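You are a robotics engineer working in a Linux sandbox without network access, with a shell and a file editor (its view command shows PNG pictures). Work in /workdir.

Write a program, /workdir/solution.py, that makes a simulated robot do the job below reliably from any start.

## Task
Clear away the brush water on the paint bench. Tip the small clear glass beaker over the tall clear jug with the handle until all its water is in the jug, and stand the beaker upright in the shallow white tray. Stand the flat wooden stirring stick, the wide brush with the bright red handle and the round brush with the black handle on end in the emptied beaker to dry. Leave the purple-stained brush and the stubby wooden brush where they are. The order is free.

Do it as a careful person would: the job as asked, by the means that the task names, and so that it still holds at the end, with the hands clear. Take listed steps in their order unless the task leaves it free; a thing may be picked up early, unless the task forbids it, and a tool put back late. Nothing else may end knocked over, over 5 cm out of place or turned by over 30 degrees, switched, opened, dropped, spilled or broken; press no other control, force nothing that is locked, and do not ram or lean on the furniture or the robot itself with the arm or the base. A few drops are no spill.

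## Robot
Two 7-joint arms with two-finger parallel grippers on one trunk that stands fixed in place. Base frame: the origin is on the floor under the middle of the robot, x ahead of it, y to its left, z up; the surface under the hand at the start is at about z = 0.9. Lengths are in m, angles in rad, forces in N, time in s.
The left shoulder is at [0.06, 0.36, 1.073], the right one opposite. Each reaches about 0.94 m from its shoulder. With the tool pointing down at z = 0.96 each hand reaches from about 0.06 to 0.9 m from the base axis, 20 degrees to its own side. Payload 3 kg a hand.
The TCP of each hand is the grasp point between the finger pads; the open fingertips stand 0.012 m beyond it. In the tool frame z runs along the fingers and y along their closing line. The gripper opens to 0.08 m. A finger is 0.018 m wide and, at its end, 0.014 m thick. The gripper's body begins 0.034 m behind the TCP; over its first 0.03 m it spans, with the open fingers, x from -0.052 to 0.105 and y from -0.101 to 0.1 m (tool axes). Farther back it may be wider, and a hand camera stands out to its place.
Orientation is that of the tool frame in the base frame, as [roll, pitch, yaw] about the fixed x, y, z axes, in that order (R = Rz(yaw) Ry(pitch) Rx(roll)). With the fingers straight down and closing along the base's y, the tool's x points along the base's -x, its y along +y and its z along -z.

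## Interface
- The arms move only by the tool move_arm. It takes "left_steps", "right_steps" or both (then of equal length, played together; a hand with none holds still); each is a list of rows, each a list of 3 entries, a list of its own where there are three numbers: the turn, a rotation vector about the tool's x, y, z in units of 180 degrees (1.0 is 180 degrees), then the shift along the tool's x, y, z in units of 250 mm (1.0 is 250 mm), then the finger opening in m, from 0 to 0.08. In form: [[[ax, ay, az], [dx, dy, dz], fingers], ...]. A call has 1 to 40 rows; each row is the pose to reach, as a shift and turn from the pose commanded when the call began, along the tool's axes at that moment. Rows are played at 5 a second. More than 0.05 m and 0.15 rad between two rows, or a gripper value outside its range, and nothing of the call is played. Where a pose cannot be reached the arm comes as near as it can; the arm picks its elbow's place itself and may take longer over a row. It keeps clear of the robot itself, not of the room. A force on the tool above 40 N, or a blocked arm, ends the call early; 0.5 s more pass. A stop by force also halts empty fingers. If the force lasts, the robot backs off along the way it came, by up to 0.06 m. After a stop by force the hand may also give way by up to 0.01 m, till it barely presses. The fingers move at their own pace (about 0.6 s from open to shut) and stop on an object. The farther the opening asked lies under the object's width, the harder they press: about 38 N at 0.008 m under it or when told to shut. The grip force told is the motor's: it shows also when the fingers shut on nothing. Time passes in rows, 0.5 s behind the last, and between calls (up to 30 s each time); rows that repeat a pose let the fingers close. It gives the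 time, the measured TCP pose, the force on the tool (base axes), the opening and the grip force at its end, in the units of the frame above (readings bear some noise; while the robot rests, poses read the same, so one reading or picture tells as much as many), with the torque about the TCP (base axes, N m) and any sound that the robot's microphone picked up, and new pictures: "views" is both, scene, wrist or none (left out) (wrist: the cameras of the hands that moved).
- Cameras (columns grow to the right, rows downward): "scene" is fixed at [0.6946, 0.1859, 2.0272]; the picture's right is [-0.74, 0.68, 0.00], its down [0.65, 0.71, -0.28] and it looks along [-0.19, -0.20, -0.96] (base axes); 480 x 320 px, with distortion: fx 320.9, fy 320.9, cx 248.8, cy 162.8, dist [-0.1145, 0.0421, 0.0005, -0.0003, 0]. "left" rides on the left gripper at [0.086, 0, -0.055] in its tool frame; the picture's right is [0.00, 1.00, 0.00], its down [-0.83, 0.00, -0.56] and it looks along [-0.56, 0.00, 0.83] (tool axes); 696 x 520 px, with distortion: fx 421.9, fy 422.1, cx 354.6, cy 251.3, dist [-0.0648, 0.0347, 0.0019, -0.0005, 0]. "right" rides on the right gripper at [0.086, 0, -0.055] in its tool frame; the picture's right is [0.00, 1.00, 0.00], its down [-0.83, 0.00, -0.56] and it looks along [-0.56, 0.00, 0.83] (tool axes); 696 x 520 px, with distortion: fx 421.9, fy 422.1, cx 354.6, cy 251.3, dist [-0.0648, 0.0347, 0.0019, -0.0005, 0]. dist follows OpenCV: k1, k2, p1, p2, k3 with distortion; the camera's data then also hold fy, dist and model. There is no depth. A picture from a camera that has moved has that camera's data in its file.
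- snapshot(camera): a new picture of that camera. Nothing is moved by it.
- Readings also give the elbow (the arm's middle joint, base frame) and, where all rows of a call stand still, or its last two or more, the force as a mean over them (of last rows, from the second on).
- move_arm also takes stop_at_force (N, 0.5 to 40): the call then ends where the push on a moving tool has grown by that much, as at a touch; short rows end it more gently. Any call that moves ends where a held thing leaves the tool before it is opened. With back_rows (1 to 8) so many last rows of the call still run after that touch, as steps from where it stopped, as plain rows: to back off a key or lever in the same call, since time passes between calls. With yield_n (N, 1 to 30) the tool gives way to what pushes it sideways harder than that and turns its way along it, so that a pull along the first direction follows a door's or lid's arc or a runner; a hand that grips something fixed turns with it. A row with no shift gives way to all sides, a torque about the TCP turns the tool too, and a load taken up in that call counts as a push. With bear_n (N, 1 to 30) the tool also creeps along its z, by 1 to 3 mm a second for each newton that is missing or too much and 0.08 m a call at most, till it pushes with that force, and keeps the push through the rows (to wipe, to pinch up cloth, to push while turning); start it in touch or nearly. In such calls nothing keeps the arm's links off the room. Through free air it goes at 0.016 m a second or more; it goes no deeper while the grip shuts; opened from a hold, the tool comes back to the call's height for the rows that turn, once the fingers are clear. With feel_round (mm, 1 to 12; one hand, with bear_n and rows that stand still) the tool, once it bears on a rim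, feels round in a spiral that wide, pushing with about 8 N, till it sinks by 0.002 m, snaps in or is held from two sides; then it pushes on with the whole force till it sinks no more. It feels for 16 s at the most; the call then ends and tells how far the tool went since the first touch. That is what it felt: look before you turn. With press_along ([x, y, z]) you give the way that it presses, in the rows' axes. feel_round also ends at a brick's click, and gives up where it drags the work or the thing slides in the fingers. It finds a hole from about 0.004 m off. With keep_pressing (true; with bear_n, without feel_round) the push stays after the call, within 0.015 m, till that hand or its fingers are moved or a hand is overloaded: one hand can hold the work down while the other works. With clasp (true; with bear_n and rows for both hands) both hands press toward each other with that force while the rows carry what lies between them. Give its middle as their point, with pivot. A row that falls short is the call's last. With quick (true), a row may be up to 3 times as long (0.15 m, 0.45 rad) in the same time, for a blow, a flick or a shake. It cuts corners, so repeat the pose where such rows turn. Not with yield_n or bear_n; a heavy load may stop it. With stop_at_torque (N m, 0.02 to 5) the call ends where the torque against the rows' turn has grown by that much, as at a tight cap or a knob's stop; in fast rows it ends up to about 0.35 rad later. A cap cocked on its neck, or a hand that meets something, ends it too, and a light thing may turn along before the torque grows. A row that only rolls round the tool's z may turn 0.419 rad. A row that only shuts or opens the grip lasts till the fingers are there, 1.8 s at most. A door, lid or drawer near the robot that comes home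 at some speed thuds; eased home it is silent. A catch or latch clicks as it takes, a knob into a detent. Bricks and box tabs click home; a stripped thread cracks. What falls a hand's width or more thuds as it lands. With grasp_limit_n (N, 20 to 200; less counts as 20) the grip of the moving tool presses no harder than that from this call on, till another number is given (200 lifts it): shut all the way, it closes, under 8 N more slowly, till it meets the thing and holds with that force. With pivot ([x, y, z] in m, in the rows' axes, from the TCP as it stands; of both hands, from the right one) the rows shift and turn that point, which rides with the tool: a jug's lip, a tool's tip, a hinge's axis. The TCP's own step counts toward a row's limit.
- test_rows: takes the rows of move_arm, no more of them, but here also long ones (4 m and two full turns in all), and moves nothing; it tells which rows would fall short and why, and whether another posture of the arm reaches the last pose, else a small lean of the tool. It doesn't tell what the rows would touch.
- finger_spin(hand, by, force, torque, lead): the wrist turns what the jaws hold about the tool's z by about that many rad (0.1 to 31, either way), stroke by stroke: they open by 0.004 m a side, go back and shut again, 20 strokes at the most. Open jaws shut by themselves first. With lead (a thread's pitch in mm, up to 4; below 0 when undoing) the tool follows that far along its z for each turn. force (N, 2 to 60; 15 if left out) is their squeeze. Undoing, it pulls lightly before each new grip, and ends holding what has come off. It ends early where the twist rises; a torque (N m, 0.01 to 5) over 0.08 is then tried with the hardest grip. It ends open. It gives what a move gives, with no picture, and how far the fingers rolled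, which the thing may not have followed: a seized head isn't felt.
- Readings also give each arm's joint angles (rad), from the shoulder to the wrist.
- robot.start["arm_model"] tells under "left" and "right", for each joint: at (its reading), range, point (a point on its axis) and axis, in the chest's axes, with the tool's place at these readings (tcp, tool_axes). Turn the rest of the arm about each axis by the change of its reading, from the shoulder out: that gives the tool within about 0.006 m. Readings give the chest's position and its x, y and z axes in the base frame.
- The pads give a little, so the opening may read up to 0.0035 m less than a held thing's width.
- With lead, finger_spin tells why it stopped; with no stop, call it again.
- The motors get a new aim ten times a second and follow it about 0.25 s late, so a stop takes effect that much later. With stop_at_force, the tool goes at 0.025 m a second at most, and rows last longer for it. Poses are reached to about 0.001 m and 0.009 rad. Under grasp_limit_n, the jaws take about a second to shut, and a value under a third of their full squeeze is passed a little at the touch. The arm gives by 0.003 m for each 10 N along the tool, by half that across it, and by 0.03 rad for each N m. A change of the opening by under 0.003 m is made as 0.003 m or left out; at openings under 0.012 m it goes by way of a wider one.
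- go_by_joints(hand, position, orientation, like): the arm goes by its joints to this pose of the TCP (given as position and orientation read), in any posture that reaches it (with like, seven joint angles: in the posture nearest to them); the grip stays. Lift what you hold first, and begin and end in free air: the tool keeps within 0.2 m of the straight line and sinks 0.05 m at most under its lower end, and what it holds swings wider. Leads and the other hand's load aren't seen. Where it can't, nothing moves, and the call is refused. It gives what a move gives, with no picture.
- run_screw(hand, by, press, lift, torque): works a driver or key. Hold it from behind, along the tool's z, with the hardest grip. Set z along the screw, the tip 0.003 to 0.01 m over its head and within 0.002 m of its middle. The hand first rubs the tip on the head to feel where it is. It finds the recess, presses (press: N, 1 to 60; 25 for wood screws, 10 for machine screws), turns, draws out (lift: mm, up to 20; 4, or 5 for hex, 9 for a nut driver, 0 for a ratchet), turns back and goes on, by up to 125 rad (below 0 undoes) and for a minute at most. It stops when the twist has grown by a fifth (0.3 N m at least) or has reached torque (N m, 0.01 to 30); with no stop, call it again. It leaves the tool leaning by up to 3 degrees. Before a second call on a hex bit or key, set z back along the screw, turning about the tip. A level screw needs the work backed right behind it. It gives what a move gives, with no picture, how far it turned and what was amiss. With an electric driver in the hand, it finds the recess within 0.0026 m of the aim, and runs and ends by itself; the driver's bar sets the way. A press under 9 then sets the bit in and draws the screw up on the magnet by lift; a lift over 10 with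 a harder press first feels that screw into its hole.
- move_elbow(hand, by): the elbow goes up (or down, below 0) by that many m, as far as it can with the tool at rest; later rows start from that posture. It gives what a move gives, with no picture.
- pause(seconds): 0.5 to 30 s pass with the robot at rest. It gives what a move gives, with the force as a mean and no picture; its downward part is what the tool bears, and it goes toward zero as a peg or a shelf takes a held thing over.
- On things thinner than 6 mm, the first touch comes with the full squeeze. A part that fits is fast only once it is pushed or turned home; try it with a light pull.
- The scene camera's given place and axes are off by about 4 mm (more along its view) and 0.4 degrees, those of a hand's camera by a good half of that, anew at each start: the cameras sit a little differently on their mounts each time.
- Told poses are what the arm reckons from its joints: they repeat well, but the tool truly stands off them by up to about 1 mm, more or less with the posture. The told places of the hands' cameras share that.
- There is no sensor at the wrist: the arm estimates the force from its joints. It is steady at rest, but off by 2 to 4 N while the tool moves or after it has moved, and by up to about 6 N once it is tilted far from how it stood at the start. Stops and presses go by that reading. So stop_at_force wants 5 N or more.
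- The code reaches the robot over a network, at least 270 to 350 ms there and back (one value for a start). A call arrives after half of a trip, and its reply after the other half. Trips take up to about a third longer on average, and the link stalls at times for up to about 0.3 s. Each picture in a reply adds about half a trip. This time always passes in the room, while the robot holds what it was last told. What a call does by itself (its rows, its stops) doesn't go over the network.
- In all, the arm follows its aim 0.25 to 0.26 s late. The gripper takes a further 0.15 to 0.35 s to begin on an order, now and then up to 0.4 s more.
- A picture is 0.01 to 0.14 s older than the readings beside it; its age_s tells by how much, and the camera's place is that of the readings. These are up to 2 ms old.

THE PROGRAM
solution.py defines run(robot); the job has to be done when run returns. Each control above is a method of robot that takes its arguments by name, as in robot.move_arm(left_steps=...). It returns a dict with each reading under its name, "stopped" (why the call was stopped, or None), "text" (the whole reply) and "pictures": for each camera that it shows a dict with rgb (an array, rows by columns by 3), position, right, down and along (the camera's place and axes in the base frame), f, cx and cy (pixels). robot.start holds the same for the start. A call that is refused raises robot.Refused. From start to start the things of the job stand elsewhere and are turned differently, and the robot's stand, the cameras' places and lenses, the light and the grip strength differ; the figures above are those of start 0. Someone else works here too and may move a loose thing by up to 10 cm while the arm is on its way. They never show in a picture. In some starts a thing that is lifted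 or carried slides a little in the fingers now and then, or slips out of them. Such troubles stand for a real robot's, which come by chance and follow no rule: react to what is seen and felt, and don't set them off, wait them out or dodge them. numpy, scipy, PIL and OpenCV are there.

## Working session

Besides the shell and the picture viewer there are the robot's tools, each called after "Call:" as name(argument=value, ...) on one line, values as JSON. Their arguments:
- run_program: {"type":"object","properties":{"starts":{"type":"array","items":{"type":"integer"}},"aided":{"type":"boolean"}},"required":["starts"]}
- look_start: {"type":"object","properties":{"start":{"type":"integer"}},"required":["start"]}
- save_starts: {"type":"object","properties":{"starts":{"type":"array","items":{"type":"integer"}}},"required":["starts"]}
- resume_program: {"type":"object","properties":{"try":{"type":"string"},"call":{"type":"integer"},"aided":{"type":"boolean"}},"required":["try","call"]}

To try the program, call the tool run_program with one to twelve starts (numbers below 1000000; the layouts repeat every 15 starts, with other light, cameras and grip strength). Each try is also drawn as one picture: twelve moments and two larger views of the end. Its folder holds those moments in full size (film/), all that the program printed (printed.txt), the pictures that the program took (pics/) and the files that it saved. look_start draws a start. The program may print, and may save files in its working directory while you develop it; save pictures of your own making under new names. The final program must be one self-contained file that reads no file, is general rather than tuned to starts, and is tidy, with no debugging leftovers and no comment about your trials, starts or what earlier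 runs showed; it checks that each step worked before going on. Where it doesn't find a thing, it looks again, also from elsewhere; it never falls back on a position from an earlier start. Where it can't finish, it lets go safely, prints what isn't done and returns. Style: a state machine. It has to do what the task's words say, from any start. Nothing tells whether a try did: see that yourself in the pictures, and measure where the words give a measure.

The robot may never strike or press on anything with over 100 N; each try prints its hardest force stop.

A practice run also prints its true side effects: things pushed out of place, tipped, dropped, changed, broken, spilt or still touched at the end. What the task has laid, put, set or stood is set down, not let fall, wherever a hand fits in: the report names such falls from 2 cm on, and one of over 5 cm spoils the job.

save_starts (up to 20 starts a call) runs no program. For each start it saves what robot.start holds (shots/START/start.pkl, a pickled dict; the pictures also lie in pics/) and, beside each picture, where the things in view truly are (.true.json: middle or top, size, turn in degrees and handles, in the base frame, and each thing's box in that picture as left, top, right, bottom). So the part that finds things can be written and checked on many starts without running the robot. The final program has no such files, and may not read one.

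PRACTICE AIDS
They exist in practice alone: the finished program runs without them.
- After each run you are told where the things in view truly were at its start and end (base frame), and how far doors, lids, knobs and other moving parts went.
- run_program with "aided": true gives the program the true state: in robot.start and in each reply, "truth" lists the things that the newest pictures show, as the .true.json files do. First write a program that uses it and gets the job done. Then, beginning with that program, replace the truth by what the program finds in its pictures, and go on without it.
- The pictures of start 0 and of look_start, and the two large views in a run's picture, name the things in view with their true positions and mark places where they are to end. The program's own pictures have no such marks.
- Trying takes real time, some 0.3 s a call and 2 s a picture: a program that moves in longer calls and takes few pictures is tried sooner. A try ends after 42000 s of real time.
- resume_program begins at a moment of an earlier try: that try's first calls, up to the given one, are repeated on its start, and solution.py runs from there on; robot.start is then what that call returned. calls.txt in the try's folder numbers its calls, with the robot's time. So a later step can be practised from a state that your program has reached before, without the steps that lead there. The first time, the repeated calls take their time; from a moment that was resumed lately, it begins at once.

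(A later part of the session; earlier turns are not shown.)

View /workdir/work/close014.png

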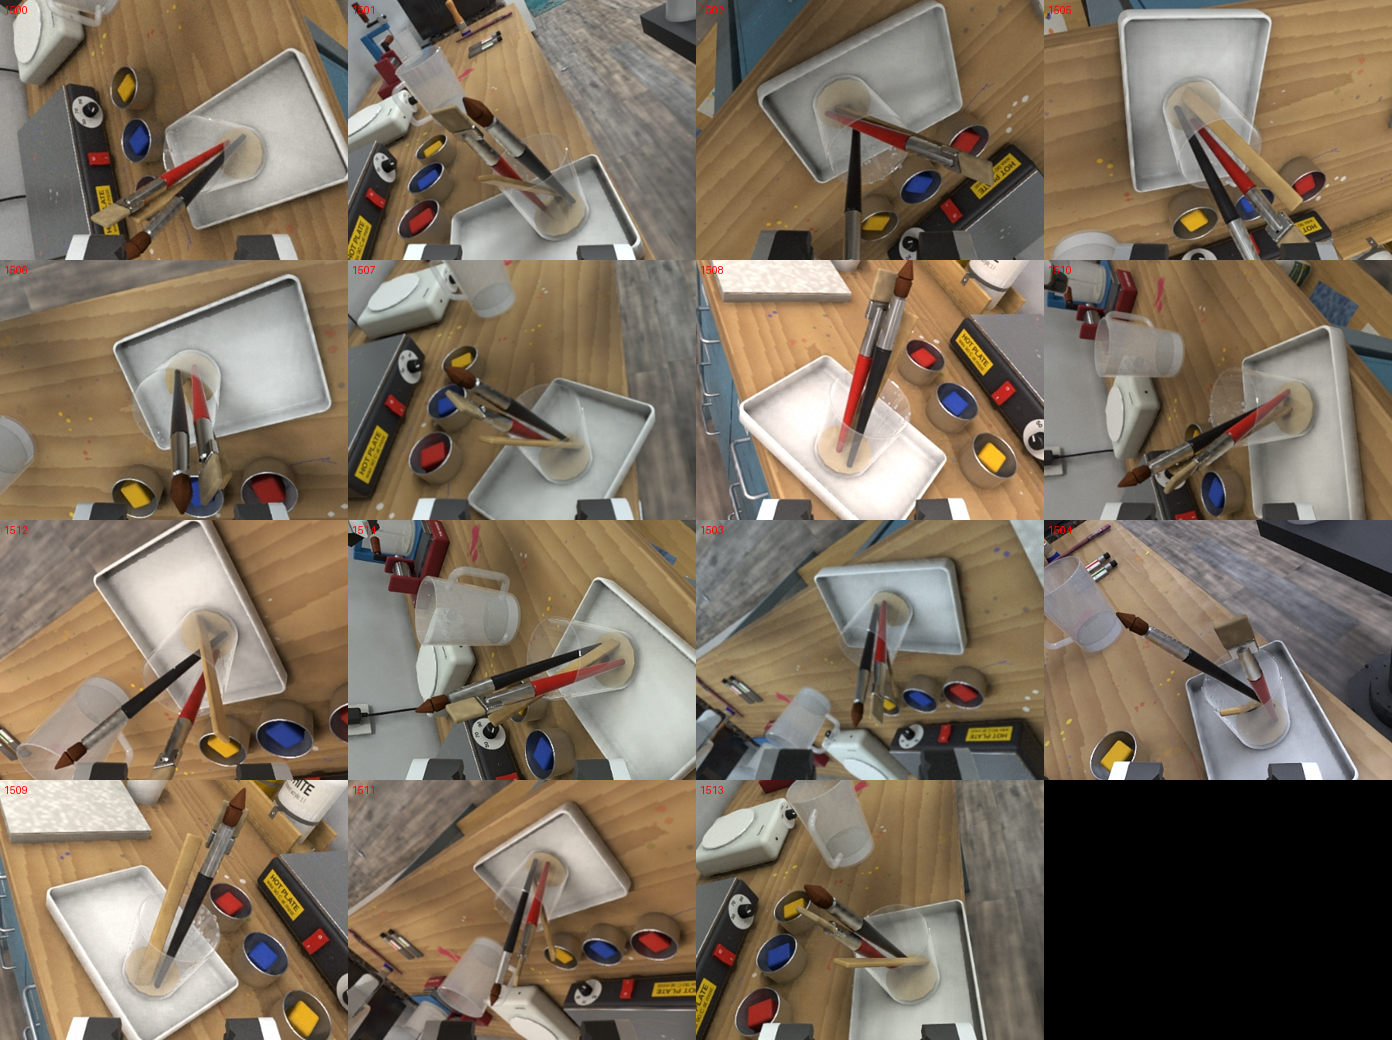

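View /workdir/work/end014.png

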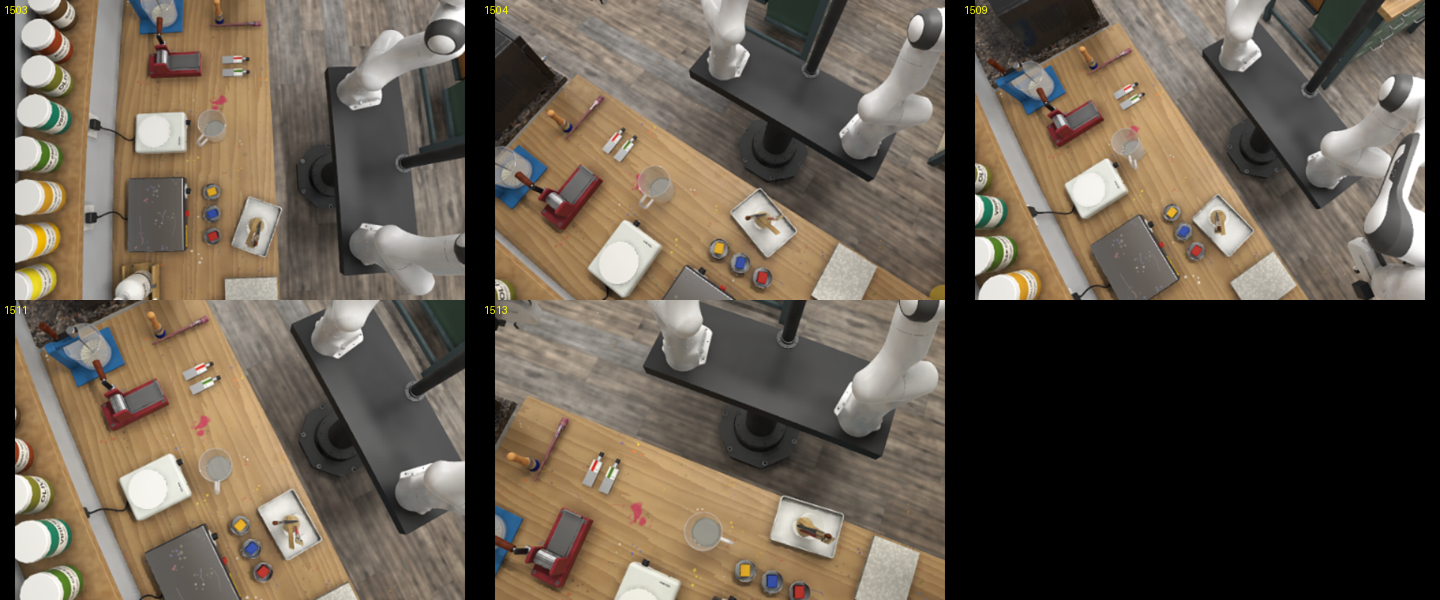

